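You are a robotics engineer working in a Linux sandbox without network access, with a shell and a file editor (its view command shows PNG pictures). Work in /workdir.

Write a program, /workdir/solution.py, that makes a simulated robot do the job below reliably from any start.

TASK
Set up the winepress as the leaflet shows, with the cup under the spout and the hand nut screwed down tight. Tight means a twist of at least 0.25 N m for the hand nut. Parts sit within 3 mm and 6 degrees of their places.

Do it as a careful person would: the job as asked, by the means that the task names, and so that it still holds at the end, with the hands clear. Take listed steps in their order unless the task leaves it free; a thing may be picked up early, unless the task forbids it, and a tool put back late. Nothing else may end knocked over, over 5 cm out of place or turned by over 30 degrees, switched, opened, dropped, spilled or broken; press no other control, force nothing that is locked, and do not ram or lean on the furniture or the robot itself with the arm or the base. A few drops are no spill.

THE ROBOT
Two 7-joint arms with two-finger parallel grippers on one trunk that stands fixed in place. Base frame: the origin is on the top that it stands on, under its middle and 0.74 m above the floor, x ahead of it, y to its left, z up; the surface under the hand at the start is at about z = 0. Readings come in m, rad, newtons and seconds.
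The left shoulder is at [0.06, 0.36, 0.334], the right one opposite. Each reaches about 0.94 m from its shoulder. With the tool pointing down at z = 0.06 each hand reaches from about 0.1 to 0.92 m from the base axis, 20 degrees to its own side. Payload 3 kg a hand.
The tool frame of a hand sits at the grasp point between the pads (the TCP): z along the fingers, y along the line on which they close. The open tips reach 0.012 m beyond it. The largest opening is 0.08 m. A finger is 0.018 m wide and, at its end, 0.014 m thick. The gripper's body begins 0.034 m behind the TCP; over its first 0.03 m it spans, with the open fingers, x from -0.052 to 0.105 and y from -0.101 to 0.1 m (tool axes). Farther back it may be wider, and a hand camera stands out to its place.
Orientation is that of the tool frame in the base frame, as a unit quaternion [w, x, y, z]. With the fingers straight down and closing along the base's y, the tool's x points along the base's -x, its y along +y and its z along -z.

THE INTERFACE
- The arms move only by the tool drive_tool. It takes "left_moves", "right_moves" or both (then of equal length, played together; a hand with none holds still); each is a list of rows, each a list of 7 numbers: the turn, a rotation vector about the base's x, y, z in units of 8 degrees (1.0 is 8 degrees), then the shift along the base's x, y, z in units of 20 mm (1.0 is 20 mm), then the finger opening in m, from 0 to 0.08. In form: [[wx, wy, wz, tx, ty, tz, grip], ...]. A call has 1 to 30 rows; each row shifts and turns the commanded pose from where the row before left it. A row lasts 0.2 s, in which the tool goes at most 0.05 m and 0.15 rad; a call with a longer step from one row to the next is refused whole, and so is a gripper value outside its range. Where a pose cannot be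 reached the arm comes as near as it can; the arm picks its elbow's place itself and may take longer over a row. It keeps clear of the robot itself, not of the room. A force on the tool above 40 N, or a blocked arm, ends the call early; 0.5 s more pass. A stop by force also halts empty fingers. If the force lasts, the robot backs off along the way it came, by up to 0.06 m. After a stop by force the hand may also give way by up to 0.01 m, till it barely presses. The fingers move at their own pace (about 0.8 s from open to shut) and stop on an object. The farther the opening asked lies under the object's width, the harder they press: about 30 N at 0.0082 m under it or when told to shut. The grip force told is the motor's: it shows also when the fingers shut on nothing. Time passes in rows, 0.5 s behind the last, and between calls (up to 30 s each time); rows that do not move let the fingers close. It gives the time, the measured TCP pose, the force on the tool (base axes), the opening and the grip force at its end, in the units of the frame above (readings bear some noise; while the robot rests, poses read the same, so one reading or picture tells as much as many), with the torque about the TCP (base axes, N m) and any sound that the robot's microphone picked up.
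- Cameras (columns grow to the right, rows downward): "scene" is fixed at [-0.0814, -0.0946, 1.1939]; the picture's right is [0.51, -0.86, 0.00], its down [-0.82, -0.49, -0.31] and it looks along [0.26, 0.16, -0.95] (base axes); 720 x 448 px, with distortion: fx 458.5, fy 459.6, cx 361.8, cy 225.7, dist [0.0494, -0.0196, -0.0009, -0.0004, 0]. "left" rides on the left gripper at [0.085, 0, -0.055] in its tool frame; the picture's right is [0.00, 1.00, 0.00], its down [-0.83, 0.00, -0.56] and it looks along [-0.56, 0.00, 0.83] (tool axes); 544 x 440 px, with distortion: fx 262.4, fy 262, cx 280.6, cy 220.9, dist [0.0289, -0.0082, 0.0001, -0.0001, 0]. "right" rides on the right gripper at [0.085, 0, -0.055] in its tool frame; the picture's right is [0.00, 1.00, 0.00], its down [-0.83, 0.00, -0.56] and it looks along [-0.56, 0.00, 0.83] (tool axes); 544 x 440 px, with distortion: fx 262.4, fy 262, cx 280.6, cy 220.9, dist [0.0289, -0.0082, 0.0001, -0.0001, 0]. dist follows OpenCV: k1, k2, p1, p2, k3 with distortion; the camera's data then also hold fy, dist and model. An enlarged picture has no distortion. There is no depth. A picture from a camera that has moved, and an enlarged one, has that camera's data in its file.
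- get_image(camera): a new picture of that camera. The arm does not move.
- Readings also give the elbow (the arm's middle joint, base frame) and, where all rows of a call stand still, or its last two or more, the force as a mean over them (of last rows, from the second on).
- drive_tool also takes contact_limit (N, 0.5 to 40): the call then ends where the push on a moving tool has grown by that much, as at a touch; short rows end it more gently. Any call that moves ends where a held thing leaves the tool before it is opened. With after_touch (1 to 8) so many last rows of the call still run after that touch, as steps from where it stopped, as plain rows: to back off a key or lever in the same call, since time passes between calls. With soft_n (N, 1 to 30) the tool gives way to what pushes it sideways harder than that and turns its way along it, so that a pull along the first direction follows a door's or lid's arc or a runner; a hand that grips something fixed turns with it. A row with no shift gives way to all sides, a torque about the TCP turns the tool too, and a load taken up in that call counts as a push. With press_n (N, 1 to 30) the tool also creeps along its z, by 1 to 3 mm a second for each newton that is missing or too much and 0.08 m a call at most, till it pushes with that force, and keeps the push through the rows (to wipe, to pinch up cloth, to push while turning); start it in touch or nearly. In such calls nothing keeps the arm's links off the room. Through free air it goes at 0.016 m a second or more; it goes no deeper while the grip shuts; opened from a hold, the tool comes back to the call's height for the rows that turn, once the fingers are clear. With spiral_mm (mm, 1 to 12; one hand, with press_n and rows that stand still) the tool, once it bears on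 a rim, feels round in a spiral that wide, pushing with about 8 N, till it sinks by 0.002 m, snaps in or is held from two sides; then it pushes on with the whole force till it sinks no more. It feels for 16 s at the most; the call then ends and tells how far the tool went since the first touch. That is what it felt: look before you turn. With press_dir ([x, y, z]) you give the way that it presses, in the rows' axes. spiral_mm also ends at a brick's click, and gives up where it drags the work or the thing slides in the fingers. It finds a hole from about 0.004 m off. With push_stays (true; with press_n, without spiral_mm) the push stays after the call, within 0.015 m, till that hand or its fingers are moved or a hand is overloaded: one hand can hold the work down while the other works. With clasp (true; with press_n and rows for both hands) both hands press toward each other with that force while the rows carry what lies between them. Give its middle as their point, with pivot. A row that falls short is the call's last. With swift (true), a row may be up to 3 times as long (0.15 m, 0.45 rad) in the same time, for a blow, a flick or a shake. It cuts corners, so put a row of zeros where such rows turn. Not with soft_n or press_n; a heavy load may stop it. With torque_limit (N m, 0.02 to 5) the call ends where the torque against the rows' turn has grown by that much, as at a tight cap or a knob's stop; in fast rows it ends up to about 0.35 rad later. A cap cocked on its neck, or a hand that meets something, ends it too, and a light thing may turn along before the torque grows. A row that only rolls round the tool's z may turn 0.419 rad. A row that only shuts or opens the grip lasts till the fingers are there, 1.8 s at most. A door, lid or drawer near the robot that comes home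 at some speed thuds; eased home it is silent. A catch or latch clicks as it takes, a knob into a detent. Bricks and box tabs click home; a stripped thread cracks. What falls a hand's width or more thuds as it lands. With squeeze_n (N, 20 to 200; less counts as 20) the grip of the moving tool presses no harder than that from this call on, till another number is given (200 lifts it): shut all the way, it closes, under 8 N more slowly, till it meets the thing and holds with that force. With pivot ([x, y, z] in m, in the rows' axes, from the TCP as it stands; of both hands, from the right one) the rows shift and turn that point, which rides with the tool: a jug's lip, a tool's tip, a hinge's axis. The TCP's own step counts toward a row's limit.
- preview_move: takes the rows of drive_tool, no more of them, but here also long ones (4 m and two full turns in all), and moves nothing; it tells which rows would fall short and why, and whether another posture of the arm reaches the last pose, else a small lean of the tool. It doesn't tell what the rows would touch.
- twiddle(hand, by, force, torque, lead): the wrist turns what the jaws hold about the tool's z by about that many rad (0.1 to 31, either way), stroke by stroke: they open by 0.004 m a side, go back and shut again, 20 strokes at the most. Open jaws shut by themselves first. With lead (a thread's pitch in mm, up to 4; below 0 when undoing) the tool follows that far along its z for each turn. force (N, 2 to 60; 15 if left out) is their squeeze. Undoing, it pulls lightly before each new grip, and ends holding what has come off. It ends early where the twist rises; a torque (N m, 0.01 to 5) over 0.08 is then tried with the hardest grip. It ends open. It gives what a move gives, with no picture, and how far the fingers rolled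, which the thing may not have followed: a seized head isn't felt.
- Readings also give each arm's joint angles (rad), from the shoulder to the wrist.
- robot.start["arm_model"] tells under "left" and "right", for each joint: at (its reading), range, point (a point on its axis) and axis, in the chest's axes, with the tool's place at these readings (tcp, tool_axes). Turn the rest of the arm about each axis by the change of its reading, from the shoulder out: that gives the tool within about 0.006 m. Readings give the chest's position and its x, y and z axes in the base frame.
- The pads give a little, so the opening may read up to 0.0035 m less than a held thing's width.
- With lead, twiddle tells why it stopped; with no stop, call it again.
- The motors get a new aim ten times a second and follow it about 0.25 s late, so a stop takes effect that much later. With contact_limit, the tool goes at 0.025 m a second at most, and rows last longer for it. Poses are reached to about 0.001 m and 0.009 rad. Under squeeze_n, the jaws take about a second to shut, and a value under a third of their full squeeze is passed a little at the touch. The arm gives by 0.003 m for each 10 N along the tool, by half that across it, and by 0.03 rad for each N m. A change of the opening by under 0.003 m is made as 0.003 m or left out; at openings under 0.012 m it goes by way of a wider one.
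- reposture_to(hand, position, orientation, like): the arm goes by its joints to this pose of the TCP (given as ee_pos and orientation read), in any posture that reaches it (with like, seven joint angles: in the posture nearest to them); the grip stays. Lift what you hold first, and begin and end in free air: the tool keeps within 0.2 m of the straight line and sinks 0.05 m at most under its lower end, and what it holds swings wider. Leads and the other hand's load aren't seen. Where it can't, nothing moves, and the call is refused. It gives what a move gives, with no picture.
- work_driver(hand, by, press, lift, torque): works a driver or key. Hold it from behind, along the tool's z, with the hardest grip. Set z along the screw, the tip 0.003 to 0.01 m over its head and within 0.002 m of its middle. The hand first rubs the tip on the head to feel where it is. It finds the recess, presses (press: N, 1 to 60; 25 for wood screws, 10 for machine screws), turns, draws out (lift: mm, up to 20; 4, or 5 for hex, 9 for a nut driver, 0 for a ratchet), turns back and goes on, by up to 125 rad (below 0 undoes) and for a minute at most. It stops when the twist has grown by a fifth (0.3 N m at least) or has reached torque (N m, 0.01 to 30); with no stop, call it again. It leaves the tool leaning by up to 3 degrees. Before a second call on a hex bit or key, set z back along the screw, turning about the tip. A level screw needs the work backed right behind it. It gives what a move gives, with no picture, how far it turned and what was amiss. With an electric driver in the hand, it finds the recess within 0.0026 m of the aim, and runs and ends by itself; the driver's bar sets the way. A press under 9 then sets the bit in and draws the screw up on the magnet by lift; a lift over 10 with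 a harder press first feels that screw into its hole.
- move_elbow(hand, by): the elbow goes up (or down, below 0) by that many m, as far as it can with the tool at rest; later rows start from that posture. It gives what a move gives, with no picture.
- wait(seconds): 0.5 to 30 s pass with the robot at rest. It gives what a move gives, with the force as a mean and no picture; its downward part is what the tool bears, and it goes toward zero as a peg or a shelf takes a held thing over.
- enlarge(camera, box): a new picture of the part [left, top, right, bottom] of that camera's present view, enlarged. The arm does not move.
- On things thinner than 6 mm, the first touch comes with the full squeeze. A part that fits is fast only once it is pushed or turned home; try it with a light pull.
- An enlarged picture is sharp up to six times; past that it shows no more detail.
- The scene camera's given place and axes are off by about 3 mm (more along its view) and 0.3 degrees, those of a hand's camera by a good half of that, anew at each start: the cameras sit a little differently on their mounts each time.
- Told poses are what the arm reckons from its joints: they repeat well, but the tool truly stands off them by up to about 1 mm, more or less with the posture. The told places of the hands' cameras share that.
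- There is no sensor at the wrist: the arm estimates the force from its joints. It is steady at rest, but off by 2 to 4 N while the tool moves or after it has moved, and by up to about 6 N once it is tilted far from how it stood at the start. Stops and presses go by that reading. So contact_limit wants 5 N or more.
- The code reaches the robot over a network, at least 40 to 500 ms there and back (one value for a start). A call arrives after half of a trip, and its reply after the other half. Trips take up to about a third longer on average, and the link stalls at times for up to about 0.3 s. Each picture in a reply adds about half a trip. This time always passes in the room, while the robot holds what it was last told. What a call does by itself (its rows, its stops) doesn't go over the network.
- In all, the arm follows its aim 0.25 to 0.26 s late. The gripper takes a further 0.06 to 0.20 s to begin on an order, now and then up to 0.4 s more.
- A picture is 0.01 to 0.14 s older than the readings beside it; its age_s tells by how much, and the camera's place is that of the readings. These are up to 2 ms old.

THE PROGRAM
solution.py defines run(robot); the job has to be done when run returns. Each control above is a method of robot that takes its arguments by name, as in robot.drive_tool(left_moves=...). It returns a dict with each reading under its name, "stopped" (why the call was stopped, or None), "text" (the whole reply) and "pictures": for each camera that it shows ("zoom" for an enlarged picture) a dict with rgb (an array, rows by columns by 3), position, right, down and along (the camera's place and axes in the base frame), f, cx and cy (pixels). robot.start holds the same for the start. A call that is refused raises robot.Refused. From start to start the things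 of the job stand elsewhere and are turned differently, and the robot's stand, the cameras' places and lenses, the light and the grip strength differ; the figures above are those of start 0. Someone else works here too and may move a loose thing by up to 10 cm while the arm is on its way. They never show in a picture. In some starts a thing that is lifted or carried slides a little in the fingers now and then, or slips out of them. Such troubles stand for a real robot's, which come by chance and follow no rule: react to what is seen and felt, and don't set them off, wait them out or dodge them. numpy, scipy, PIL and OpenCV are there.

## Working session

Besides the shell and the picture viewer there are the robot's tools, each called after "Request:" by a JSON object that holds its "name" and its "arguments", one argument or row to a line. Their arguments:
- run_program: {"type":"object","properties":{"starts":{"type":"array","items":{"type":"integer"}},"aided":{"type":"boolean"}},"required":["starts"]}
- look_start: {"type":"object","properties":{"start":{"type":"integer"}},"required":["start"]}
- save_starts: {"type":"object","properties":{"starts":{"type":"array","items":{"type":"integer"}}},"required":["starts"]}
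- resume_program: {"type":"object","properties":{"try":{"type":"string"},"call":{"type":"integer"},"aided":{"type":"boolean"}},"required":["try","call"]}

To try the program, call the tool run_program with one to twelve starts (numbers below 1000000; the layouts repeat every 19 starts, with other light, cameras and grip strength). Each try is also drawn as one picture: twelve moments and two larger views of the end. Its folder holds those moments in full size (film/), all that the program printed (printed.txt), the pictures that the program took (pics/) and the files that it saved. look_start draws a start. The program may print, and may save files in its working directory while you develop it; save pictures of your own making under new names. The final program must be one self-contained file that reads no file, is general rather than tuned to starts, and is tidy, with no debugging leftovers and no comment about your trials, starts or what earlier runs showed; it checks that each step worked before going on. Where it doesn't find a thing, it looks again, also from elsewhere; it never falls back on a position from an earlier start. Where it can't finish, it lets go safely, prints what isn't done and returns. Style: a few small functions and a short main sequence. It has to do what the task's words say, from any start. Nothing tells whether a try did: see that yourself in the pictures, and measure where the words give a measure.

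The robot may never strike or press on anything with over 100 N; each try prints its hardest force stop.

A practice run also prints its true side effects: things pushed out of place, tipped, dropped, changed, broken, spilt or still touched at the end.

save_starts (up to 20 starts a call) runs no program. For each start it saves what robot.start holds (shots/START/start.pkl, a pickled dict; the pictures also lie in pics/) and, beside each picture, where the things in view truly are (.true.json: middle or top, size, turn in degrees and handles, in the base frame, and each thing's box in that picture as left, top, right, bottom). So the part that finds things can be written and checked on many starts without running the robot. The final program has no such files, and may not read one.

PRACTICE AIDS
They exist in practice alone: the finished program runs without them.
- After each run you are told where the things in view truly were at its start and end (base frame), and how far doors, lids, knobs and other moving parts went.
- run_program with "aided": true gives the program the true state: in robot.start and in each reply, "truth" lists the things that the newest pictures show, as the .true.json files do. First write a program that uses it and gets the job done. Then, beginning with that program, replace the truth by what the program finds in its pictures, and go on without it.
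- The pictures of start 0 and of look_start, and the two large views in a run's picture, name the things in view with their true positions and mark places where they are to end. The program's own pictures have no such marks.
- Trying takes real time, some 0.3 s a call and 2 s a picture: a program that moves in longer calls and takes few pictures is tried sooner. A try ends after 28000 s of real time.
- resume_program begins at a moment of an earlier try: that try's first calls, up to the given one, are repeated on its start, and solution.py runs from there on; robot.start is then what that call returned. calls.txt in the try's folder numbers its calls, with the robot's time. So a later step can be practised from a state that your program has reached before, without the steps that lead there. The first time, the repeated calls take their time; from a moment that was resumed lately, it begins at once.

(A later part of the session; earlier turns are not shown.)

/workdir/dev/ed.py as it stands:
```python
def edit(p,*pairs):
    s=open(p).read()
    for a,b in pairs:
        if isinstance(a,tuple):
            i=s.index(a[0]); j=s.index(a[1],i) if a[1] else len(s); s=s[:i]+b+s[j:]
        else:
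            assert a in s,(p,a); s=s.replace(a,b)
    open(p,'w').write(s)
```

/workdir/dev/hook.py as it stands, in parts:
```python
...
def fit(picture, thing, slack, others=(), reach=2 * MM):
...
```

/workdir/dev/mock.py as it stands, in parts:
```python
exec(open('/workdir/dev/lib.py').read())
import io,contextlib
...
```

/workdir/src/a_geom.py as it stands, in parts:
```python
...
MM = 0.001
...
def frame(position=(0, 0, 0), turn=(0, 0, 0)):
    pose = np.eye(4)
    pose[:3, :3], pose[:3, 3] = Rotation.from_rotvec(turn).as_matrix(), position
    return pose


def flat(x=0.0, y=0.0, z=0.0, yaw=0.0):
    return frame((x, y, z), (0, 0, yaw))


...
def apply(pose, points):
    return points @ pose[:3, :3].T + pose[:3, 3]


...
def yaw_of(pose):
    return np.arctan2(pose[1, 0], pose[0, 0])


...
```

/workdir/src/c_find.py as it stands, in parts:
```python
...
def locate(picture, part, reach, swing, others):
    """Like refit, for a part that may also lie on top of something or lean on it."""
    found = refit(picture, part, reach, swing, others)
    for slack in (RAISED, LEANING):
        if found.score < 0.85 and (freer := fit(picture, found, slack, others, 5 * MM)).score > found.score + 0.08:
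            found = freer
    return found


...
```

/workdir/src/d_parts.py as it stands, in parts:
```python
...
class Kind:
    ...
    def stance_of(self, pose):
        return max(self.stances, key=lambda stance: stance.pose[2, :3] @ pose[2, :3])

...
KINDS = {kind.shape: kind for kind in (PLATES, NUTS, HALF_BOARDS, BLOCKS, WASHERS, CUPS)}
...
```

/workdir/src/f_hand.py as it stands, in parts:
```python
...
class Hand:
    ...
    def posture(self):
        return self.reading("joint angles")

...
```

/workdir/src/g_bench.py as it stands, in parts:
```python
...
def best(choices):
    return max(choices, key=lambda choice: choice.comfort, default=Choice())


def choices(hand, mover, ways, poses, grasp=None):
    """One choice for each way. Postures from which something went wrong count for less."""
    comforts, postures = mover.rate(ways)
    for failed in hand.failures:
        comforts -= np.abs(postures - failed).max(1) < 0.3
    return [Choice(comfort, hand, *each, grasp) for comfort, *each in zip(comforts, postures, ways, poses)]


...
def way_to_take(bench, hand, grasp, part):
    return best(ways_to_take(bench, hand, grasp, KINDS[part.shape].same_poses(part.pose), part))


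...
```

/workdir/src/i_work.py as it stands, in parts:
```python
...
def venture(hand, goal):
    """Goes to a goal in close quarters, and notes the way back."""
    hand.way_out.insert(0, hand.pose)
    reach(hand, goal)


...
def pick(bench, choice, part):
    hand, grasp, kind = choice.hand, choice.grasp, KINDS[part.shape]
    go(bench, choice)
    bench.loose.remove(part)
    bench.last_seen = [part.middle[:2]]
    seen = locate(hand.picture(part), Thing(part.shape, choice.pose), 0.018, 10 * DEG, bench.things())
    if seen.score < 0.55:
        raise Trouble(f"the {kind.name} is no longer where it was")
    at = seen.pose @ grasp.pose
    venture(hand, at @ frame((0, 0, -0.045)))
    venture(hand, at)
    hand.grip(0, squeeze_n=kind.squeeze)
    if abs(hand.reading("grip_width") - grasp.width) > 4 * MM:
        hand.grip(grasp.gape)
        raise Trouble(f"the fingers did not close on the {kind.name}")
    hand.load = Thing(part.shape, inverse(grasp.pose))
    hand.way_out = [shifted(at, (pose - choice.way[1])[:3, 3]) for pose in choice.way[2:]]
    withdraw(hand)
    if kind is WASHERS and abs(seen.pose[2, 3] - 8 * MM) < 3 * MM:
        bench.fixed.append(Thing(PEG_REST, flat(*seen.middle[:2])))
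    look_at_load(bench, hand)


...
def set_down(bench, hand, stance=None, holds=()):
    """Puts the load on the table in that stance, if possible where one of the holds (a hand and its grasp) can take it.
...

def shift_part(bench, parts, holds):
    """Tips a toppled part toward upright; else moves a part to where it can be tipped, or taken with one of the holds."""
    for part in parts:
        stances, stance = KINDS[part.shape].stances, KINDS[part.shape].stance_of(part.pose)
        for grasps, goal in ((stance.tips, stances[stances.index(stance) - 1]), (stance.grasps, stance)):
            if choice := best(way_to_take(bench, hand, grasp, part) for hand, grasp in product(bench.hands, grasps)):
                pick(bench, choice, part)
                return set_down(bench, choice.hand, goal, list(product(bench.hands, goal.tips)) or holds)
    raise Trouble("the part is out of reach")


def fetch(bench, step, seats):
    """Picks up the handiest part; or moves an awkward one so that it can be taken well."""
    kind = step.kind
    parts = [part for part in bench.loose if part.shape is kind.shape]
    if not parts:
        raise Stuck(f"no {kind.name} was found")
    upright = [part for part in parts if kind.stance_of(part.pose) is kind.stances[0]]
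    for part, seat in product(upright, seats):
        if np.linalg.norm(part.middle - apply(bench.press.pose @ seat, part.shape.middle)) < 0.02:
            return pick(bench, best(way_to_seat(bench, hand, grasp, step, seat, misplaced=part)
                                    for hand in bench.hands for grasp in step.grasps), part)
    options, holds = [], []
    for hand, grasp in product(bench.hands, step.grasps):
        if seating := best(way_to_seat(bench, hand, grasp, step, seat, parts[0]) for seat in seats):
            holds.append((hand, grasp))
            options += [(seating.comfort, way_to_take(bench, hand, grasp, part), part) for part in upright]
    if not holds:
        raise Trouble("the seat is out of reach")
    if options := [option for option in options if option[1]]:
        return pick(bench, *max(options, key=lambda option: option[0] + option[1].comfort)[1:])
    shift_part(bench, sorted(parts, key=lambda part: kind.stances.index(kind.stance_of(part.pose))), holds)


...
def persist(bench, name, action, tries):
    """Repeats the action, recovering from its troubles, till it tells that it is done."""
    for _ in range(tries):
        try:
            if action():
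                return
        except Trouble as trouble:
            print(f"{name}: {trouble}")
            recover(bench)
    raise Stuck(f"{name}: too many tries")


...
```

```bash
cd /workdir; cat > /tmp/e.py <<'E'
import sys; sys.path.insert(0,'/workdir/dev')
from ed import edit
edit('src/i_work.py',
 (('def shift_part(','def fetch('),'''def shift_part(bench, parts, holds):
    """Tips a toppled part toward upright; or moves a part to where it can be tipped, or taken with one of the holds."""
    options = []
    for part in parts:
        stances, stance = KINDS[part.shape].stances, KINDS[part.shape].stance_of(part.pose)
        for grasps, goal, gain in ((stance.tips, stances[stances.index(stance) - 1], 1), (stance.grasps, stance, 0)):
            choice = best(way_to_take(bench, hand, grasp, part) for hand, grasp in product(bench.hands, grasps))
            options.append((choice.comfort + gain, choice, part, goal))
    _, choice, part, goal = max(options, key=lambda option: option[0])
    pick(bench, choice, part)
    set_down(bench, choice.hand, goal, list(product(bench.hands, goal.tips)) or holds)


'''),
 ('shift_part(bench, sorted(parts, key=lambda part: kind.stances.index(kind.stance_of(part.pose))), holds)','shift_part(bench, parts, holds)'),
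 ('for option in options if option[1]]','for option in options if option[1].comfort > -0.2]'),
 ('''    at = seen.pose @ grasp.pose
    venture(hand, at @ frame((0, 0, -0.045)))''','''    if not kind.stance_of(seen.pose).turns:
        seen.pose = seen.pose @ flat(yaw=yaw_of(choice.pose) - yaw_of(seen.pose))
    at = seen.pose @ grasp.pose
    venture(hand, at @ frame((0, 0, -0.045)))'''),
 ('''    """Repeats the action, recovering from its troubles, till it tells that it is done."""
''','''    """Repeats the action, recovering from its troubles, till it tells that it is done."""
    for hand in bench.hands:
        hand.attempt, hand.failures = None, []
'''))
edit('src/g_bench.py',
 ('''Postures from which something went wrong count for less."""''','''A hand counts for less after a failure, the more so near the same posture."""'''),
 ('comforts -= np.abs(postures - failed).max(1) < 0.3','comforts -= np.where(np.abs(postures - failed).max(1) < 0.3, 1, 0.12)'))
edit('src/c_find.py',
 ('''        if found.score < 0.85 and (freer := fit(picture, found, slack, others, 5 * MM)).score > found.score + 0.08:
            found = freer
''','''        if found.score < 0.85:
            freer = fit(picture, found, slack, others, 5 * MM)
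            if freer.score > found.score + 0.08 and apply(freer.pose, part.shape.corners)[:, 2].min() > -1.2 * MM:
                found = freer
'''))
E
python /tmp/e.py; ./mk.sh; export OMP_NUM_THREADS=1 OPENBLAS_NUM_THREADS=1; (python dev/mock.py "range(0,19,2)" "[100,0]" > /tmp/mockA.txt 2>&1 &) ; timeout 570 python dev/mock.py "range(1,19,2)" "[100,0]" > /tmp/mockB.txt 2>&1; cat /tmp/mock[AB].txt | cut -c1-260
```

```text
1567 solution.py
0 100 ok  downs 10 calls 233 t88 
2 100 ok  downs 9 calls 212 t74 
4 100 ok  downs 9 calls 208 t75 
6 100 ok  downs 9 calls 218 t82 
8 100 ok  downs 9 calls 211 t76 
10 100 ok  downs 8 calls 195 t69 
12 100 ok  downs 9 calls 220 t79 
1 100 ok  downs 8 calls 194 t65 
3 100 ok  downs 9 calls 212 t75 
5 100 ok  downs 9 calls 218 t79 
7 100 ok  downs 8 calls 199 t70 
9 100 ok  downs 9 calls 221 t77 
11 100 ok {'lower blocks: no free route for the left arm': 1, 'upper blocks: no free route for the left arm': 1} downs 11 calls 242 t117 
13 100 ok  downs 9 calls 209 t78 
```

Request:
{"name": "run_program", "arguments": {
  "starts": [19,20,21,23,24,25,26,30,33,34,35,36],
  "aided": true
}}

```text
start 19: the program ran to its end; ended at 719 s after 348 calls; force stops 0; side effects: none; picture: runs/018_start19/film.png
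truly, at the start (base frame, m): half board middle [0.229, 0.327, 0.015], turned 161.0 degrees; notched block middle [0.237, -0.387, 0.013], turned 15.0 degrees; notched block middle [0.174, -0.176, 0.013], turned -133.0 degrees; half board middle [0.395, 0.409, 0.015], turned -84.0 degrees; notched block middle [0.186, -0.008, 0.013], turned -121.0 degrees; notched block middle [0.313, -0.257, 0.013], turned -47.0 degrees; pressure plate middle [0.501, 0.234, 0.011], turned -69.0 degrees; thick washer middle [0.505, 0.411, 0.012], turned -87.0 degrees; enamel cup middle [0.642, 0.068, 0.02], turned 127.0 degrees; hand nut middle [0.183, 0.176, 0.012], turned -128.0 degrees; leaflet middle [0.694, 0.404, 0.133], turned -86.0 degrees
truly, at the end (base frame, m): half board middle [0.431, 0.05, 0.155], turned -91.0 degrees; notched block middle [0.396, 0.02, 0.167], turned 0.0 degrees; notched block middle [0.365, 0.05, 0.185], turned 90.0 degrees; half board middle [0.361, 0.05, 0.155], turned 90.0 degrees; notched block middle [0.425, 0.05, 0.185], turned -90.0 degrees; notched block middle [0.396, 0.08, 0.167], turned 0.0 degrees; pressure plate middle [0.396, 0.049, 0.208], turned 35.0 degrees; thick washer middle [0.395, 0.05, 0.222], turned -104.0 degrees; enamel cup middle [0.395, -0.097, 0.032], turned 137.0 degrees; hand nut middle [0.395, 0.05, 0.238], turned 175.0 degrees

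start 20: the program ran to its end; ended at 855 s after 371 calls; force stops 0; side effects: none; picture: runs/018_start20/film.png
truly, at the start (base frame, m): notched block middle [0.312, -0.408, 0.013], turned -162.0 degrees; notched block middle [0.213, -0.184, 0.013], turned -61.0 degrees; half board middle [0.33, 0.336, 0.015], turned 113.0 degrees; notched block middle [0.616, -0.059, 0.013], turned 24.0 degrees; notched block middle [0.629, -0.194, 0.013], turned -62.0 degrees; pressure plate middle [0.632, 0.037, 0.011], turned 178.0 degrees; thick washer middle [0.487, 0.253, 0.012], turned -73.0 degrees; enamel cup middle [0.524, -0.304, 0.02], turned 173.0 degrees; hand nut middle [0.142, 0.181, 0.012], turned 160.0 degrees
truly, at the end (base frame, m): half board middle [0.36, 0.05, 0.155], turned 90.0 degrees; notched block middle [0.425, 0.05, 0.185], turned -90.0 degrees; notched block middle [0.365, 0.05, 0.185], turned -90.0 degrees; half board middle [0.43, 0.052, 0.155], turned -90.0 degrees; notched block middle [0.395, 0.08, 0.167], turned -179.0 degrees; notched block middle [0.395, 0.02, 0.167], turned -180.0 degrees; pressure plate middle [0.395, 0.05, 0.208], turned -167.0 degrees; thick washer middle [0.395, 0.05, 0.222], turned 133.0 degrees; enamel cup middle [0.395, -0.096, 0.032], turned 39.0 degrees; hand nut middle [0.395, 0.05, 0.238], turned 175.0 degrees
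lower blocks: the fingers did not close on the block

start 21: the program ran to its end; ended at 794 s after 343 calls; force stops 0; side effects: none; picture: runs/018_start21/film.png
truly, at the start (base frame, m): half board middle [0.151, 0.161, 0.015], turned 175.0 degrees; notched block middle [0.191, -0.348, 0.013], turned 151.0 degrees; notched block middle [0.4, -0.218, 0.013], turned 44.0 degrees; half board middle [0.355, 0.531, 0.015], turned 151.0 degrees; notched block middle [0.173, -0.167, 0.013], turned 111.0 degrees; notched block middle [0.487, -0.383, 0.013], turned 59.0 degrees; pressure plate middle [0.421, 0.252, 0.011], turned -156.0 degrees; thick washer middle [0.464, 0.417, 0.012], turned -97.0 degrees; enamel cup middle [0.627, -0.038, 0.02], turned -131.0 degrees; hand nut middle [0.377, 0.406, 0.012], turned -113.0 degrees; leaflet middle [0.668, 0.317, 0.133], turned -88.0 degrees
truly, at the end (base frame, m): half board middle [0.43, 0.05, 0.155], turned -90.0 degrees; notched block middle [0.425, 0.049, 0.185], turned -90.0 degrees; notched block middle [0.395, 0.019, 0.167], turned 180.0 degrees; half board middle [0.36, 0.05, 0.155], turned 90.0 degrees; notched block middle [0.394, 0.08, 0.167], turned 0.0 degrees; notched block middle [0.365, 0.049, 0.185], turned 91.0 degrees; pressure plate middle [0.396, 0.05, 0.208], turned -121.0 degrees; thick washer middle [0.395, 0.05, 0.222], turned -175.0 degrees; enamel cup middle [0.395, -0.097, 0.032], turned -134.0 degrees; hand nut middle [0.395, 0.05, 0.238], turned 170.0 degrees

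start 23: the program ran to its end; ended at 859 s after 379 calls; force stops 0; side effects: none; picture: runs/018_start23/film.png
truly, at the start (base frame, m): half board middle [0.159, 0.178, 0.015], turned -73.0 degrees; notched block middle [0.217, 0.067, 0.013], turned -13.0 degrees; notched block middle [0.291, -0.279, 0.013], turned -92.0 degrees; half board middle [0.334, 0.548, 0.015], turned 125.0 degrees; notched block middle [0.336, -0.152, 0.013], turned -118.0 degrees; notched block middle [0.465, -0.23, 0.013], turned 108.0 degrees; pressure plate middle [0.582, 0.156, 0.011], turned -11.0 degrees; thick washer middle [0.495, 0.453, 0.012], turned -78.0 degrees; enamel cup middle [0.637, -0.15, 0.02], turned 122.0 degrees; hand nut middle [0.21, 0.442, 0.012], turned -143.0 degrees
truly, at the end (base frame, m): half board middle [0.43, 0.151, 0.155], turned -90.0 degrees; notched block middle [0.395, 0.12, 0.167], turned 180.0 degrees; notched block middle [0.425, 0.149, 0.185], turned 90.0 degrees; half board middle [0.359, 0.15, 0.155], turned 90.0 degrees; notched block middle [0.366, 0.151, 0.185], turned -90.0 degrees; notched block middle [0.395, 0.18, 0.167], turned -180.0 degrees; pressure plate middle [0.395, 0.15, 0.208], turned 94.0 degrees; thick washer middle [0.394, 0.15, 0.222], turned 157.0 degrees; enamel cup middle [0.394, 0.004, 0.032], turned -165.0 degrees; hand nut middle [0.395, 0.15, 0.238], turned -128.0 degrees

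start 24: the program ran to its end; ended at 729 s after 378 calls; force stops 0; side effects: none; picture: runs/018_start24/film.png
truly, at the start (base frame, m): half board middle [0.387, 0.395, 0.015], turned 150.0 degrees; notched block middle [0.129, 0.125, 0.013], turned -83.0 degrees; notched block middle [0.33, -0.341, 0.013], turned 66.0 degrees; half board middle [0.485, 0.222, 0.015], turned -165.0 degrees; notched block middle [0.074, -0.123, 0.013], turned -30.0 degrees; notched block middle [0.199, -0.23, 0.013], turned 54.0 degrees; pressure plate middle [0.418, -0.127, 0.011], turned 107.0 degrees; thick washer middle [0.584, 0.155, 0.012], turned -166.0 degrees; enamel cup middle [0.328, -0.219, 0.02], turned -168.0 degrees; hand nut middle [0.698, 0.278, 0.012], turned 22.0 degrees
truly, at the end (base frame, m): half board middle [0.34, 0.014, 0.155], turned -135.0 degrees; notched block middle [0.336, 0.06, 0.167], turned -44.0 degrees; notched block middle [0.294, 0.017, 0.167], turned 135.0 degrees; half board middle [0.289, 0.064, 0.155], turned 45.0 degrees; notched block middle [0.336, 0.017, 0.185], turned -135.0 degrees; notched block middle [0.294, 0.06, 0.185], turned -135.0 degrees; pressure plate middle [0.315, 0.038, 0.208], turned 76.0 degrees; thick washer middle [0.315, 0.039, 0.222], turned -86.0 degrees; enamel cup middle [0.211, -0.065, 0.032], turned 46.0 degrees; hand nut middle [0.315, 0.039, 0.238], turned 16.0 degrees
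half boards: the half board slipped out of the left hand

start 25: the program ran to its end; ended at 897 s after 400 calls; force stops 0; side effects: none; picture: runs/018_start25/film.png
truly, at the start (base frame, m): half board middle [0.195, 0.288, 0.015], turned -73.0 degrees; notched block middle [0.177, -0.029, 0.013], turned -114.0 degrees; notched block middle [0.2, -0.203, 0.013], turned 167.0 degrees; half board middle [0.361, 0.28, 0.015], turned -69.0 degrees; notched block middle [0.557, -0.009, 0.013], turned -97.0 degrees; notched block middle [0.532, -0.279, 0.013], turned -135.0 degrees; pressure plate middle [0.528, 0.245, 0.011], turned -90.0 degrees; thick washer middle [0.548, 0.335, 0.012], turned -90.0 degrees; enamel cup middle [0.619, -0.161, 0.02], turned -20.0 degrees; hand nut middle [0.374, 0.528, 0.012], turned 58.0 degrees; leaflet middle [0.707, 0.319, 0.133], turned -91.0 degrees; peg rest middle [0.548, 0.335, 0.007], turned -90.0 degrees
truly, at the end (base frame, m): half board middle [0.429, 0.05, 0.155], turned -90.0 degrees; notched block middle [0.365, 0.049, 0.185], turned -90.0 degrees; notched block middle [0.395, 0.08, 0.167], turned 0.0 degrees; half board middle [0.361, 0.05, 0.155], turned 90.0 degrees; notched block middle [0.426, 0.05, 0.185], turned -90.0 degrees; notched block middle [0.395, 0.02, 0.167], turned -180.0 degrees; pressure plate middle [0.395, 0.049, 0.208], turned 85.0 degrees; thick washer middle [0.395, 0.049, 0.222], turned -64.0 degrees; enamel cup middle [0.395, -0.097, 0.032], turned -165.0 degrees; hand nut middle [0.395, 0.05, 0.238], turned 1.0 degrees
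half boards: the half board slipped out of the left hand
half boards: the half board is no longer where it was

start 26: the program ran to its end; ended at 768 s after 377 calls; force stops 1, the hardest at 40 N; side effects: none; picture: runs/018_start26/film.png
truly, at the start (base frame, m): half board middle [0.302, 0.367, 0.015], turned 97.0 degrees; notched block middle [0.234, 0.004, 0.013], turned 94.0 degrees; notched block middle [0.229, -0.23, 0.013], turned -92.0 degrees; half board middle [0.397, 0.388, 0.015], turned -85.0 degrees; notched block middle [0.606, 0.019, 0.013], turned -151.0 degrees; notched block middle [0.372, -0.178, 0.013], turned 32.0 degrees; pressure plate middle [0.618, 0.191, 0.011], turned 103.0 degrees; thick washer middle [0.491, 0.406, 0.012], turned -64.0 degrees; enamel cup middle [0.542, -0.166, 0.02], turned 113.0 degrees; hand nut middle [0.387, 0.532, 0.012], turned -142.0 degrees; peg rest middle [0.491, 0.406, 0.007], turned -64.0 degrees; leaflet middle [0.672, 0.493, 0.133], turned -86.0 degrees
truly, at the end (base frame, m): half board middle [0.43, 0.151, 0.155], turned -90.0 degrees; notched block middle [0.425, 0.15, 0.185], turned 90.0 degrees; notched block middle [0.365, 0.15, 0.185], turned 90.0 degrees; half board middle [0.36, 0.15, 0.155], turned 89.0 degrees; notched block middle [0.395, 0.181, 0.167], turned 180.0 degrees; notched block middle [0.395, 0.121, 0.167], turned 0.0 degrees; pressure plate middle [0.394, 0.15, 0.208], turned -145.0 degrees; thick washer middle [0.395, 0.15, 0.222], turned -125.0 degrees; enamel cup middle [0.395, 0.004, 0.032], turned 5.0 degrees; hand nut middle [0.395, 0.15, 0.238], turned 112.0 degrees
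half boards: the half board slipped out of the right hand
half boards: the fingers did not close on the half board

start 30: the program ran to its end; ended at 797 s after 367 calls; force stops 0; side effects: none; picture: runs/018_start30/film.png
truly, at the start (base frame, m): half board middle [0.111, 0.201, 0.015], turned 86.0 degrees; notched block middle [0.244, -0.047, 0.013], turned 48.0 degrees; notched block middle [0.28, -0.476, 0.013], turned 58.0 degrees; half board middle [0.283, 0.192, 0.015], turned -111.0 degrees; notched block middle [0.335, -0.394, 0.013], turned -3.0 degrees; notched block middle [0.17, -0.161, 0.013], turned 87.0 degrees; pressure plate middle [0.52, 0.166, 0.011], turned -81.0 degrees; thick washer middle [0.407, 0.263, 0.012], turned -94.0 degrees; enamel cup middle [0.374, -0.304, 0.02], turned 61.0 degrees; hand nut middle [0.41, 0.449, 0.012], turned 68.0 degrees; leaflet middle [0.687, 0.271, 0.133], turned -90.0 degrees
truly, at the end (base frame, m): half board middle [0.361, -0.05, 0.155], turned 91.0 degrees; notched block middle [0.365, -0.05, 0.185], turned 90.0 degrees; notched block middle [0.425, -0.05, 0.185], turned -90.0 degrees; half board middle [0.43, -0.051, 0.155], turned -91.0 degrees; notched block middle [0.395, -0.08, 0.167], turned -1.0 degrees; notched block middle [0.395, -0.02, 0.167], turned 0.0 degrees; pressure plate middle [0.395, -0.05, 0.208], turned -160.0 degrees; thick washer middle [0.395, -0.05, 0.222], turned 96.0 degrees; enamel cup middle [0.395, -0.197, 0.032], turned 35.0 degrees; hand nut middle [0.395, -0.05, 0.238], turned 4.0 degrees
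half boards: the half board slipped out of the right hand

start 33: the program ran to its end; ended at 968 s after 411 calls; force stops 0; side effects: none; picture: runs/018_start33/film.png
truly, at the start (base frame, m): half board middle [0.358, 0.483, 0.015], turned 42.0 degrees; notched block middle [0.592, -0.313, 0.013], turned 133.0 degrees; notched block middle [0.367, -0.332, 0.013], turned -68.0 degrees; half board middle [0.324, 0.294, 0.015], turned 84.0 degrees; notched block middle [0.284, -0.306, 0.013], turned -98.0 degrees; notched block middle [0.192, -0.068, 0.013], turned 60.0 degrees; pressure plate middle [0.545, 0.006, 0.011], turned -18.0 degrees; thick washer middle [0.422, 0.231, 0.012], turned -107.0 degrees; enamel cup middle [0.475, -0.258, 0.02], turned -162.0 degrees; hand nut middle [0.167, 0.16, 0.012], turned -71.0 degrees; leaflet middle [0.681, 0.346, 0.133], turned -91.0 degrees
truly, at the end (base frame, m): half board middle [0.431, 0.051, 0.155], turned -89.0 degrees; notched block middle [0.395, 0.02, 0.167], turned -180.0 degrees; notched block middle [0.365, 0.05, 0.185], turned 90.0 degrees; half board middle [0.361, 0.05, 0.155], turned 90.0 degrees; notched block middle [0.396, 0.08, 0.167], turned -180.0 degrees; notched block middle [0.425, 0.05, 0.185], turned 90.0 degrees; pressure plate middle [0.395, 0.05, 0.208], turned -2.0 degrees; thick washer middle [0.395, 0.051, 0.222], turned -151.0 degrees; enamel cup middle [0.395, -0.097, 0.032], turned -87.0 degrees; hand nut middle [0.395, 0.05, 0.238], turned 63.0 degrees
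half boards: the half board slipped out of the left hand
lower blocks: the block slipped out of the right hand
lower blocks: the block is no longer where it was
hand nut: the hand nut slipped out of the right hand

start 34: the program ran to its end; ended at 888 s after 394 calls; force stops 0; side effects: none; picture: runs/018_start34/film.png
truly, at the start (base frame, m): half board middle [0.141, 0.043, 0.015], turned 21.0 degrees; notched block middle [0.307, -0.422, 0.013], turned -53.0 degrees; notched block middle [0.44, -0.496, 0.013], turned -165.0 degrees; half board middle [0.354, 0.061, 0.015], turned 149.0 degrees; notched block middle [0.202, -0.197, 0.013], turned -149.0 degrees; notched block middle [0.174, -0.479, 0.013], turned -107.0 degrees; pressure plate middle [0.525, 0.04, 0.011], turned -90.0 degrees; thick washer middle [0.53, 0.131, 0.012], turned -91.0 degrees; enamel cup middle [0.626, -0.32, 0.02], turned 2.0 degrees; hand nut middle [0.384, 0.183, 0.012], turned -84.0 degrees; leaflet middle [0.695, 0.121, 0.133], turned -94.0 degrees; peg rest middle [0.53, 0.131, 0.007], turned -91.0 degrees
truly, at the end (base frame, m): half board middle [0.43, -0.149, 0.155], turned -89.0 degrees; notched block middle [0.395, -0.18, 0.167], turned 0.0 degrees; notched block middle [0.395, -0.12, 0.167], turned -180.0 degrees; half board middle [0.361, -0.15, 0.155], turned 90.0 degrees; notched block middle [0.365, -0.15, 0.185], turned -90.0 degrees; notched block middle [0.426, -0.15, 0.185], turned 90.0 degrees; pressure plate middle [0.395, -0.15, 0.208], turned 134.0 degrees; thick washer middle [0.395, -0.15, 0.222], turned -152.0 degrees; enamel cup middle [0.395, -0.296, 0.032], turned -8.0 degrees; hand nut middle [0.395, -0.15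, 0.238], turned -113.0 degrees
half boards: the half board slipped out of the right hand
half boards: the half board is no longer where it was

start 35: the program ran to its end; ended at 934 s after 377 calls; force stops 0; side effects: none; picture: runs/018_start35/film.png
truly, at the start (base frame, m): half board middle [0.103, 0.193, 0.015], turned -164.0 degrees; notched block middle [0.415, -0.27, 0.013], turned -143.0 degrees; notched block middle [0.4, -0.412, 0.013], turned -68.0 degrees; half board middle [0.327, 0.284, 0.015], turned -117.0 degrees; notched block middle [0.303, -0.339, 0.013], turned -93.0 degrees; notched block middle [0.58, -0.116, 0.013], turned 169.0 degrees; pressure plate middle [0.619, 0.037, 0.011], turned 83.0 degrees; thick washer middle [0.463, 0.406, 0.012], turned -66.0 degrees; enamel cup middle [0.511, -0.274, 0.02], turned 89.0 degrees; hand nut middle [0.363, 0.472, 0.012], turned 129.0 degrees
truly, at the end (base frame, m): half board middle [0.43, 0.05, 0.155], turned -90.0 degrees; notched block middle [0.395, 0.02, 0.167], turned 180.0 degrees; notched block middle [0.365, 0.051, 0.185], turned 90.0 degrees; half board middle [0.359, 0.05, 0.155], turned 91.0 degrees; notched block middle [0.395, 0.08, 0.167], turned 0.0 degrees; notched block middle [0.425, 0.05, 0.185], turned -90.0 degrees; pressure plate middle [0.395, 0.05, 0.208], turned 56.0 degrees; thick washer middle [0.394, 0.05, 0.222], turned -77.0 degrees; enamel cup middle [0.395, -0.097, 0.032], turned -52.0 degrees; hand nut middle [0.395, 0.05, 0.238], turned 53.0 degrees
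cup under the spout: the cup is no longer where it was

start 36: the program ran to its end; ended at 799 s after 370 calls; force stops 0; side effects: none; picture: runs/018_start36/film.png
truly, at the start (base frame, m): half board middle [0.288, 0.33, 0.015], turned -125.0 degrees; notched block middle [0.58, -0.024, 0.013], turned -47.0 degrees; notched block middle [0.429, -0.246, 0.013], turned -153.0 degrees; half board middle [0.411, 0.333, 0.015], turned -83.0 degrees; notched block middle [0.261, -0.354, 0.013], turned -168.0 degrees; notched block middle [0.218, -0.145, 0.013], turned 98.0 degrees; pressure plate middle [0.514, 0.224, 0.011], turned 88.0 degrees; thick washer middle [0.515, 0.342, 0.012], turned -95.0 degrees; enamel cup middle [0.538, -0.223, 0.02], turned 71.0 degrees; hand nut middle [0.303, 0.458, 0.012], turned 130.0 degrees; leaflet middle [0.693, 0.425, 0.133], turned -86.0 degrees
truly, at the end (base frame, m): half board middle [0.36, 0.049, 0.155], turned 90.0 degrees; notched block middle [0.366, 0.05, 0.185], turned -90.0 degrees; notched block middle [0.395, 0.08, 0.167], turned -180.0 degrees; half board middle [0.43, 0.05, 0.155], turned -90.0 degrees; notched block middle [0.425, 0.05, 0.185], turned 90.0 degrees; notched block middle [0.395, 0.019, 0.167], turned 0.0 degrees; pressure plate middle [0.395, 0.05, 0.208], turned 18.0 degrees; thick washer middle [0.395, 0.05, 0.222], turned 109.0 degrees; enamel cup middle [0.395, -0.097, 0.032], turned -37.0 degrees; hand nut middle [0.395, 0.05, 0.238], turned -119.0 degrees
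upper blocks: the fingers did not close on the block
```

```bash
cat /tmp/mock[AB].txt | cut -c1-260 | grep -v "ok  downs"; cat /tmp/mock[AB].txt | wc -l
```

```text
11 100 ok {'lower blocks: no free route for the left arm': 1, 'upper blocks: no free route for the left arm': 1} downs 11 calls 242 t117 
27
```

```bash
cd /workdir; grep -n -A24 "SLIP" runs/018_start26/log.txt | grep -v "reposture_to.*q \[[^]]*\] *$" | cut -c1-250 ; grep -B8 -A10 "! pick the fingers" runs/018_start26/log.txt | cut -c1-300
```

```text
185: 122  202.0      SLIP drive_tool [ 303.8  368.4   43.4 -179.8   -0.2    7.3] the half board slipped out of the right hand
186- 122  202.0      ! pick the half board slipped out of the right hand
187- 122  202.0     ! shift_part the half board slipped out of the right hand
188- 122  202.0    ! fetch the half board slipped out of the right hand
189- 122  202.0   > recover
190- 123  202.8    . r drive_tool [0. 0. 0.] g0 [ 303.8  368.4   43.4 -179.8   -0.2    7.3] w0.0 F [-0.1  0.6  6.2] q [ 1.22  1.1   0.05  1.1  -0.06  0.94 -1.99] 
191- 124  205.4    . r drive_tool [-1.1 -1.7 43.8] g0 [301.3 365.5  84.7 179.6   0.1   7.3] w0.0 F [ 0.7  0.7 -2.1] q [ 1.21  1.01  0.06  1.14 -0.07  1.   -1.99] 
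195- 128  214.9   > scan left
196- 130  214.9    fit scan HALF_BOARD 0.87 [332.7 380.4  -0.1   0.   -0.   97. ] moved [-0.3 -0.5 -0.1] truth-est [1.6 1.8 0.1] yaw 97.0 tilt 0
197- 130  214.9   > fetch half boards
198- 130  214.9    > shift_part
199- 130  214.9     > pick right 2.00
203- 134  228.7      . r drive_tool [0. 0. 0.] g51 [299.8 375.9  96.8 180.   -0.1   6.8] w51.5 F [1.2 1.2 0.5] q [ 1.23  1.03  0.04  1.07 -0.04  1.04 -1.99] 
204- 136  229.8      fit pick HALF_BOARD 0.90 [334.4 381.9  -0.3  -0.    0.   96.8] moved [-0.1 -0.2 -0.2] truth-est [-0.1  0.2  0.3] yaw 97.0 tilt 0
205- 137  232.0      . r drive_tool [  1.3   2.2 -25.7] g51 [300.8 378.   73.  180.    0.1   6.9] w51.5 F [ 1.5 -0.7  0.5] q [ 1.23  1.08  0.04  1.04 -0.04  1.02 -1.99] 
206- 138  234.8      . r drive_tool [  0.3  -0.2 -45.8] g51 [301.3 378.5  27.1 180.    0.1   6.9] w51.5 F [-0.2  0.4  3.1] q [ 1.23  1.18  0.04  0.98 -0.05  0.98 -1.99] 
207- 139  236.2      . r drive_tool [0. 0. 0.] g0 [301.3 378.5  27.  180.    0.1   6.9] w0.0 F [-0.2  0.4  3.1] q [ 1.23  1.18  0.04  0.98 -0.05  0.98 -1.99] 
208- 140  237.4      . r drive_tool [0. 0. 0.] g51 [301.3 378.5  27.  180.    0.1   6.9] w51.3 F [-0.2  0.5  3.1] q [ 1.23  1.18  0.04  0.98 -0.05  0.98 -1.99] 
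209- 140  237.4      ! pick the fingers did not close on the half board
 132  224.3      . r reposture_to  [ 591.2  -89.   603.  -171.6    1.6  -72.4] w0.0 F [ 0.3 -2.7 -0.3] q [ 0.38  0.12  0.1   1.26 -0.01  1.62 -1.4 ] 
 133  226.6      . r reposture_to  [299.1 376.9  97.6 180.    0.    6.8] w0.0 F [ 0.6 -0.2  1.4] q [ 1.24  1.03  0.04  1.07 -0.04  1.04 -1.99] 
 134  228.7      . r drive_tool [0. 0. 0.] g51 [299.8 375.9  96.8 180.   -0.1   6.8] w51.5 F [1.2 1.2 0.5] q [ 1.23  1.03  0.04  1.07 -0.04  1.04 -1.99] 
 136  229.8      fit pick HALF_BOARD 0.90 [334.4 381.9  -0.3  -0.    0.   96.8] moved [-0.1 -0.2 -0.2] truth-est [-0.1  0.2  0.3] yaw 97.0 tilt 0
 137  232.0      . r drive_tool [  1.3   2.2 -25.7] g51 [300.8 378.   73.  180.    0.1   6.9] w51.5 F [ 1.5 -0.7  0.5] q [ 1.23  1.08  0.04  1.04 -0.04  1.02 -1.99] 
 138  234.8      . r drive_tool [  0.3  -0.2 -45.8] g51 [301.3 378.5  27.1 180.    0.1   6.9] w51.5 F [-0.2  0.4  3.1] q [ 1.23  1.18  0.04  0.98 -0.05  0.98 -1.99] 
 139  236.2      . r drive_tool [0. 0. 0.] g0 [301.3 378.5  27.  180.    0.1   6.9] w0.0 F [-0.2  0.4  3.1] q [ 1.23  1.18  0.04  0.98 -0.05  0.98 -1.99] 
 140  237.4      . r drive_tool [0. 0. 0.] g51 [301.3 378.5  27.  180.    0.1   6.9] w51.3 F [-0.2  0.5  3.1] q [ 1.23  1.18  0.04  0.98 -0.05  0.98 -1.99] 
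 140  237.4      ! pick the fingers did not close on the half board
 140  237.4     ! shift_part the fingers did not close on the half board
 140  237.4    ! fetch the fingers did not close on the half board
 140  237.4   > recover
 141  240.1    . r drive_tool [-0.5 -0.5 46. ] g51 [300.8 378.   72.5 180.    0.1   6.9] w51.3 F [ 1.3 -1.  -0.2] q [ 1.22  1.08  0.06  1.04 -0.06  1.02 -1.98] 
 142  242.0    . r drive_tool [-1.  -2.4 25.4] g51 [300.2 375.6  98.  180.    0.1   6.9] w51.3 F [ 0.3  1.2 -0.9] q [ 1.22  1.03  0.06  1.08 -0.06  1.04 -1.98] 
 143  245.1   . r reposture_to  [ 588.8  -86.5  602.  -171.7   -0.2  -72.6] w51.3 F [1.2 0.4 1.8] q [ 0.52  0.12 -0.04  1.26 -0.03  1.62 -1.39] 
 144  247.6   . r reposture_to  [ 194.7 -400.6  796.4 -167.7   11.6 -149.9] w51.3 F [-0.1 -1.9  1.4] q [-0.31 -0.8   0.    1.45  0.01  2.2  -0.81] 
 145  250.1   . l reposture_to  [ 327.4  400.8  406.9  179.8  -34.  -139.7] w17.7 F [-2.4 -2.1  0.4] q [-0.17 -0.55 -0.12  2.39  0.18  1.84  0.44] 
 146  251.1   > scan left
 148  251.1    fit scan HALF_BOARD 0.88 [401.1 360.4  -0.1  -0.   -0.   98. ] moved [-0.2 -0.4 -0.1] truth-est [1.1 1.4 0.1] yaw 98.0 tilt 0
```

```bash
cd /workdir; for s in 20 36; do echo == $s; grep -B6 -A16 "! pick the fingers" runs/018_start$s/log.txt | grep -v reposture | sed 's/ q \[[^]]*\]//' | cut -c1-200; done; grep -h STOP runs/018_start*/log.txt | grep -v "force on the tool changed\|twist at" | cut -c1-400
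```

```text
== 20
 150  285.5     fit pick BLOCK 0.90 [ 213.5 -183.1   -0.3   -0.     0.   -61.4] moved [-0.2  0.5 -0.2] truth-est [-0.5 -0.9  0.3] yaw -61.0 tilt 0
 151  288.3     . l drive_tool [ -0.6  -3.  -25.6] g44 [ 233.2 -220.1   73.9  180.    -0.4  118.5] w44.4 F [1.1 0.2 1.3] 
 152  291.2     . l drive_tool [  0.5   0.2 -44.9] g44 [ 233.6 -220.1   29.   180.     0.1  118.5] w44.4 F [2.1 0.2 0.3] 
 153  292.6     . l drive_tool [0. 0. 0.] g0 [ 233.6 -220.    29.   180.     0.1  118.5] w0.0 F [2.1 0.3 0.3] 
 154  294.0     . l drive_tool [0. 0. 0.] g44 [ 233.7 -220.    29.   180.     0.1  118.5] w43.7 F [2.1 0.2 0.3] 
 154  294.0     ! pick the fingers did not close on the block
 154  294.0    ! fetch the fingers did not close on the block
 154  294.0   > recover
 155  296.9    . l drive_tool [-0.5 -0.1 44.9] g44 [ 233.9 -220.    73.8  180.    -0.4  118.5] w43.7 F [ 0.7  0.8 -1.2] 
 156  299.1    . l drive_tool [ 0.4  3.  25.8] g44 [ 234.2 -217.4   99.7  180.     0.3  118.5] w43.7 F [ 0.9  1.1 -1.3] 
 161  310.5   > scan right
 163  310.5    fit scan BLOCK 0.97 [ 279.8 -209.2   -0.    -0.     0.   119. ] moved [ 0.3 -0.1 -0. ] truth-est [1.2 0.2 0. ] yaw -61.0 tilt 0
 163  310.5    fit scan BLOCK 0.31 [ 269.8 -216.5   10.    90.     0.   122.4] moved [ 0.4 -0.6  0. ] truth-est [0.2 0.5 3. ] yaw -61.0 tilt 0
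 163  310.5    fit scan BLOCK 0.35 [ 269.9 -215.    15.4   90.     0.   121. ] moved [0.2 1.2 5.4] truth-est [-0.  -0.7 -2.4] yaw -61.0 tilt 0
 163  310.5    fit scan BLOCK 0.46 [ 269.9 -214.5   15.3   85.6    0.7  118.9] moved [0.4 1.3 6.3] truth-est [-0.2 -0.8 -3.3] yaw -61.0 tilt 0
 163  310.5   > fetch lower blocks
 163  310.5    > pick right 2.00
== 36
 229  393.5     . l drive_tool [0. 0. 0.] g44 [ 317.  -342.4   91.2  179.9  -20.2 -167.9] w43.5 F [1.2 0.3 1.5] 
 231  394.8     fit pick BLOCK 1.00 [ 260.8 -353.2   -0.2    0.    -0.    11.7] moved [ 0.5 -0.4 -0.1] truth-est [ 0.2 -0.8  0.2] yaw -168.0 tilt 0
 232  397.2     . l drive_tool [ -8.5  -2.2 -24. ] g44 [ 309.3 -343.1   67.2  180.   -20.1 -168.5] w43.5 F [ 1.9 -1.5  0.4] 
 233  400.0     . l drive_tool [-15.5  -3.2 -42. ] g44 [ 292.8 -346.7   25.5  179.9  -19.6 -168.4] w43.5 F [ 2.6 -0.6  1.1] 
 234  401.3     . l drive_tool [0. 0. 0.] g0 [ 292.8 -346.7   25.7  179.9  -19.6 -168.4] w0.0 F [ 2.6 -0.6  1.2] 
 235  402.6     . l drive_tool [0. 0. 0.] g44 [ 292.8 -346.7   25.6  179.9  -19.6 -168.4] w44.4 F [ 2.4 -0.6  1. ] 
 235  402.6     ! pick the fingers did not close on the block
 235  402.6    ! fetch the fingers did not close on the block
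 235  402.6   > recover
 236  405.4    . l drive_tool [16.5  3.6 41.6] g44 [ 309.8 -343.    67.  -179.9  -20.1 -168.4] w44.4 F [ 1.1 -0.5  0. ] 
 237  407.5    . l drive_tool [ 7.5  2.  24.5] g44 [ 317.2 -341.4   92.2  180.   -20.2 -167.9] w44.4 F [ 2.6 -1.3  0.6] 
 241  418.2   > scan right
 243  418.2    fit scan BLOCK 0.95 [ 218.1 -385.4   -0.    -0.    -0.    13.4] moved [-0.2  0.1 -0. ] truth-est [0.9 0.4 0. ] yaw -167.0 tilt 0
 243  418.2    fit scan BLOCK 0.38 [ 239.4 -380.3   50.   -81.4  -90.    94.6] moved [ 0.9 -0.7  0. ] truth-est [ -7.8  -1.7 -37. ] yaw -167.0 tilt 0
 243  418.2    fit scan BLOCK 0.39 [ 237.4 -380.2   48.4  -80.9  -90.    94.7] moved [-2.1 -0.  -1.6] truth-est [ -5.7  -1.7 -35.4] yaw -167.0 tilt 0
 243  418.2    fit scan BLOCK 0.76 [ 237.4 -380.2   48.6  -27.6  -87.5   41.8] moved [-2.  -0.1 -0.9] truth-est [ -5.8  -1.6 -36.1] yaw -167.0 tilt 0
 243  418.2    fit scan BLOCK 0.39 [ 213.6 -373.2   10.    90.     0.    16.8] moved [-0.9 -1.1  0. ] truth-est [1.6 0.7 3. ] yaw -167.0 tilt 0
 243  418.2    fit scan BLOCK 0.37 [ 213.8 -373.1   12.    90.     0.    16.8] moved [0.1 0.1 2. ] truth-est [1.5 0.6 1. ] yaw -167.0 tilt 0
 243  418.2    fit scan BLOCK 0.37 [ 213.5 -373.7   10.2   86.9    3.5   16.7] moved [-0.2 -0.4  0.9] truth-est [1.8 1.1 2.1] yaw -167.0 tilt 0
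 243  418.2   > fetch upper blocks
 121  200.5      . r drive_tool [0. 0. 0.] g0 [ 302.8  366.7   27.4 -180.    -0.2    7.3] w37.6 F [1.7 0.4 3.4] q [ 1.22  1.12  0.05  1.09 -0.06  0.93 -1.99] STOP stopped in row 1 (right hand): the force on the tool passed its limit at 40 N (the reading
```

```bash
cd /workdir; grep -h STOP runs/018_start26/log.txt | grep "passed its" | cut -c150-600; for f in runs/01[5-8]_start*/log.txt; do if grep -q "SLIP\|REFUSED.*slipped" $f; then echo "== $f picks before: $(awk '/> pick/{n++} /SLIP|REFUSED.*slipped/{printf "%d ", n}' $f)"; grep -B2 "SLIP\|REFUSED.*slipped" $f | sed -e 's/ q \[[^]]*\]//' -e 's/  */ /g' | cut -c1-150; fi; done
```

```text
3 -1.99] STOP stopped in row 1 (right hand): the force on the tool passed its limit at 40 N (the reading
== runs/016_start1/log.txt picks before: 3 4 
 127 225.7 . r drive_tool [ -2.6 -23. -38.4] g38 [ 183.5 50.8 30.3 -179.9 -29.9 -96.6] w37.7 F [ 0. -0.1 0.2] 
 128 226.9 . r drive_tool [0. 0. 0.] g0 [184. 50.2 30.3 179.8 -30.3 -96.5] w13.4 F [ 0.5 -0.1 -0.4] 
 128 226.9 REFUSED drive_tool the half board slipped out of the right hand
--
 144 258.8 . l drive_tool [ -2.4 22.2 -38.8] g38 [ 171.8 41.1 30. -180. -30. 97.6] w38.9 F [-2.2 0.2 1.1] 
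 145 260.1 . l drive_tool [0. 0. 0.] g0 [ 171.5 41.2 30. -179.8 -30. 97.5] w13.4 F [-1.5 0.6 1. ] 
 145 260.1 REFUSED drive_tool the half board slipped out of the left hand
== runs/016_start11/log.txt picks before: 10 
 306 527.2 . l drive_tool [ 0.1 -0.9 -45.2] g60 [ 520.7 163.9 20.4 -179.9 -0. 152.2] w60.4 F [ 0.9 1.2 -0.7] 
 307 529.1 . l drive_tool [0. 0. 0.] g0 [520.6 164. 20.4 180. -0.1 152.2] w35.5 F [ 0.7 0.7 -0.7] 
 307 529.1 REFUSED drive_tool the pressure plate slipped out of the left hand
== runs/016_start13/log.txt picks before: 6 7 
 214 378.4 . r drive_tool [ 0.1 -0.2 -45.5] g44 [ 643.8 -286.4 28.2 179.5 -0.1 162.6] w43.7 F [-0.3 -0.5 -1.5] 
 215 380.3 . r drive_tool [0. 0. 0.] g0 [ 643.6 -286.4 28.2 179.9 -0.6 162.6] w19.4 F [-0.3 -0.5 -1.7] 
 215 380.3 REFUSED drive_tool the block slipped out of the right hand
--
 228 409.5 . r drive_tool [ -0.1 0.4 -45.5] g44 [ 644.7 -286.4 29.2 179.8 -0.4 162.5] w43.3 F [-1.1 -0.9 -1.4] 
 229 410.8 . r drive_tool [0. 0. 0.] g0 [ 644.8 -286.4 29.3 179.8 -0.4 162.4] w19.4 F [-1.4 -0.8 -0.4] 
 229 410.8 REFUSED drive_tool the block slipped out of the right hand
== runs/017_start13/log.txt picks before: 5 
 148 263.1 . r drive_tool [-11.3 -19.6 -38.8] g38 [ 597.8 -87.1 29.7 -179.9 -30.2 -120.3] w38.4 F [-0.5 -1.9 0.1] 
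 149 264.4 . r drive_tool [0. 0. 0.] g0 [ 597.3 -87.2 29.8 -179.8 -30.1 -120.3] w13.7 F [-1.2 -1.5 0.2] 
 150 266.2 SLIP drive_tool [ 597.5 -87.6 59.3 -179.9 -30.1 -120.3] the half board slipped out of the right hand
== runs/017_start9/log.txt picks before: 8 
 258 446.4 load [ -6.5 0.4 22.3 -180. 22.4 180. ] truth-est [-2. 1.2 -0.1] yaw -105.0 tilt 0
 258 446.4 > place pressure plate left 1.19
 259 449.2 SLIP reposture_to [557.6 41.6 260.8 179.6 -20.8 133.3] the pressure plate slipped out of the left hand
== runs/018_start24/log.txt picks before: 3 
 123 187.8 . l drive_tool [-19.5 11.7 -38.9] g38 [ 399. 387.3 29.9 -179.9 -30.1 149.9] w38.4 F [ 0.6 -1.4 0.3] 
 124 189.0 . l drive_tool [0. 0. 0.] g0 [ 399.1 387.4 29.9 -179.9 -30.1 149.9] w13.3 F [ 0.7 -1.2 0.3] 
 125 192.1 SLIP drive_tool [ 399.6 386.3 89.4 -179.9 -30.1 149.9] the half board slipped out of the left hand
== runs/018_start25/log.txt picks before: 2 
 94 178.4 load [ -2.9 33.6 33.9 179.9 -30.3 -0.1] truth-est [-1.6 1.2 0.9] yaw -69.0 tilt 0
 94 178.4 > place half boards left 1.25
 95 181.5 SLIP reposture_to [ 367.5 300.2 119.8 -178.9 -32.2 -69.3] the half board slipped out of the left hand
== runs/018_start26/log.txt picks before: 3 
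 120 199.6 . r drive_tool [ -0.4 0.6 -45.3] g51 [ 302.8 366.9 27.3 -180. -0.2 7.3] w51.0 F [ 1.8 -0.1 4.2] 
 121 200.5 . r drive_tool [0. 0. 0.] g0 [ 302.8 366.7 27.4 -180. -0.2 7.3] w37.6 F [1.7 0.4 3.4] STOP stopped in row 1 (right hand): the force on the 
 122 202.0 SLIP drive_tool [ 303.8 368.4 43.4 -179.8 -0.2 7.3] the half board slipped out of the right hand
== runs/018_start30/log.txt picks before: 3 
 121 205.0 load [ -2.5 33.8 33.4 179.6 -29.9 0. ] truth-est [-1.2 -0.3 0.7] yaw 86.0 tilt 0
 121 205.0 > place half boards right 0.89
 122 208.3 SLIP reposture_to [257.5 186.1 252. 157.7 -36. 93.3] the half board slipped out of the right hand
== runs/018_start33/log.txt picks before: 3 5 13 
 118 225.3 . l drive_tool [-0.6 -0.9 -0.1] g38 [327.5 308.8 30.1 179.9 -29.8 -96.5] w38.4 F [-0.8 -0.1 0.9] 
 119 226.6 . l drive_tool [0. 0. 0.] g0 [327.1 308.4 30.2 179.6 -30.1 -96.4] w13.6 F [-0.6 -0.1 1.3] 
 120 228.4 SLIP drive_tool [327.2 308.6 53.6 179.5 -30. -95.9] the half board slipped out of the left hand
--
 166 319.9 load [ 41.9 0.2 29.2 180. 0.1 179.7] truth-est [-0.3 -0.6 0.4] yaw 133.0 tilt 1
 166 319.9 > place lower blocks right 1.40
 167 324.3 SLIP reposture_to [ 564.7 -162.5 178.3 179.9 0. -140.1] the block slipped out of the right hand
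--
 354 683.1 load [ 0.4 0.6 17. -180. 0.4 -180. ] truth-est [ 0.7 -1.3 -0.6] yaw -72.0 tilt 0
 354 683.1 > place hand nut right 2.00
 355 686.3 SLIP reposture_to [ 183.2 166.2 103.2 -180. 0. -178.7] the hand nut slipped out of the right hand
== runs/018_start34/log.txt picks before: 2 
 88 168.0 . r drive_tool [-20.9 -7.4 -38.9] g38 [ 154.1 47.5 29.4 179.9 -30.2 -158.6] w38.2 F [ 1.2 -2. 2.3] 
 89 169.5 . r drive_tool [0. 0. 0.] g0 [ 152.9 47.8 29.6 179.9 -30.2 -158.6] w13.7 F [ 1.1 -2.5 3.5] 
 90 171.3 SLIP drive_tool [ 153.6 47.2 56.9 179.9 -30.2 -158.6] the half board slipped out of the right hand
```

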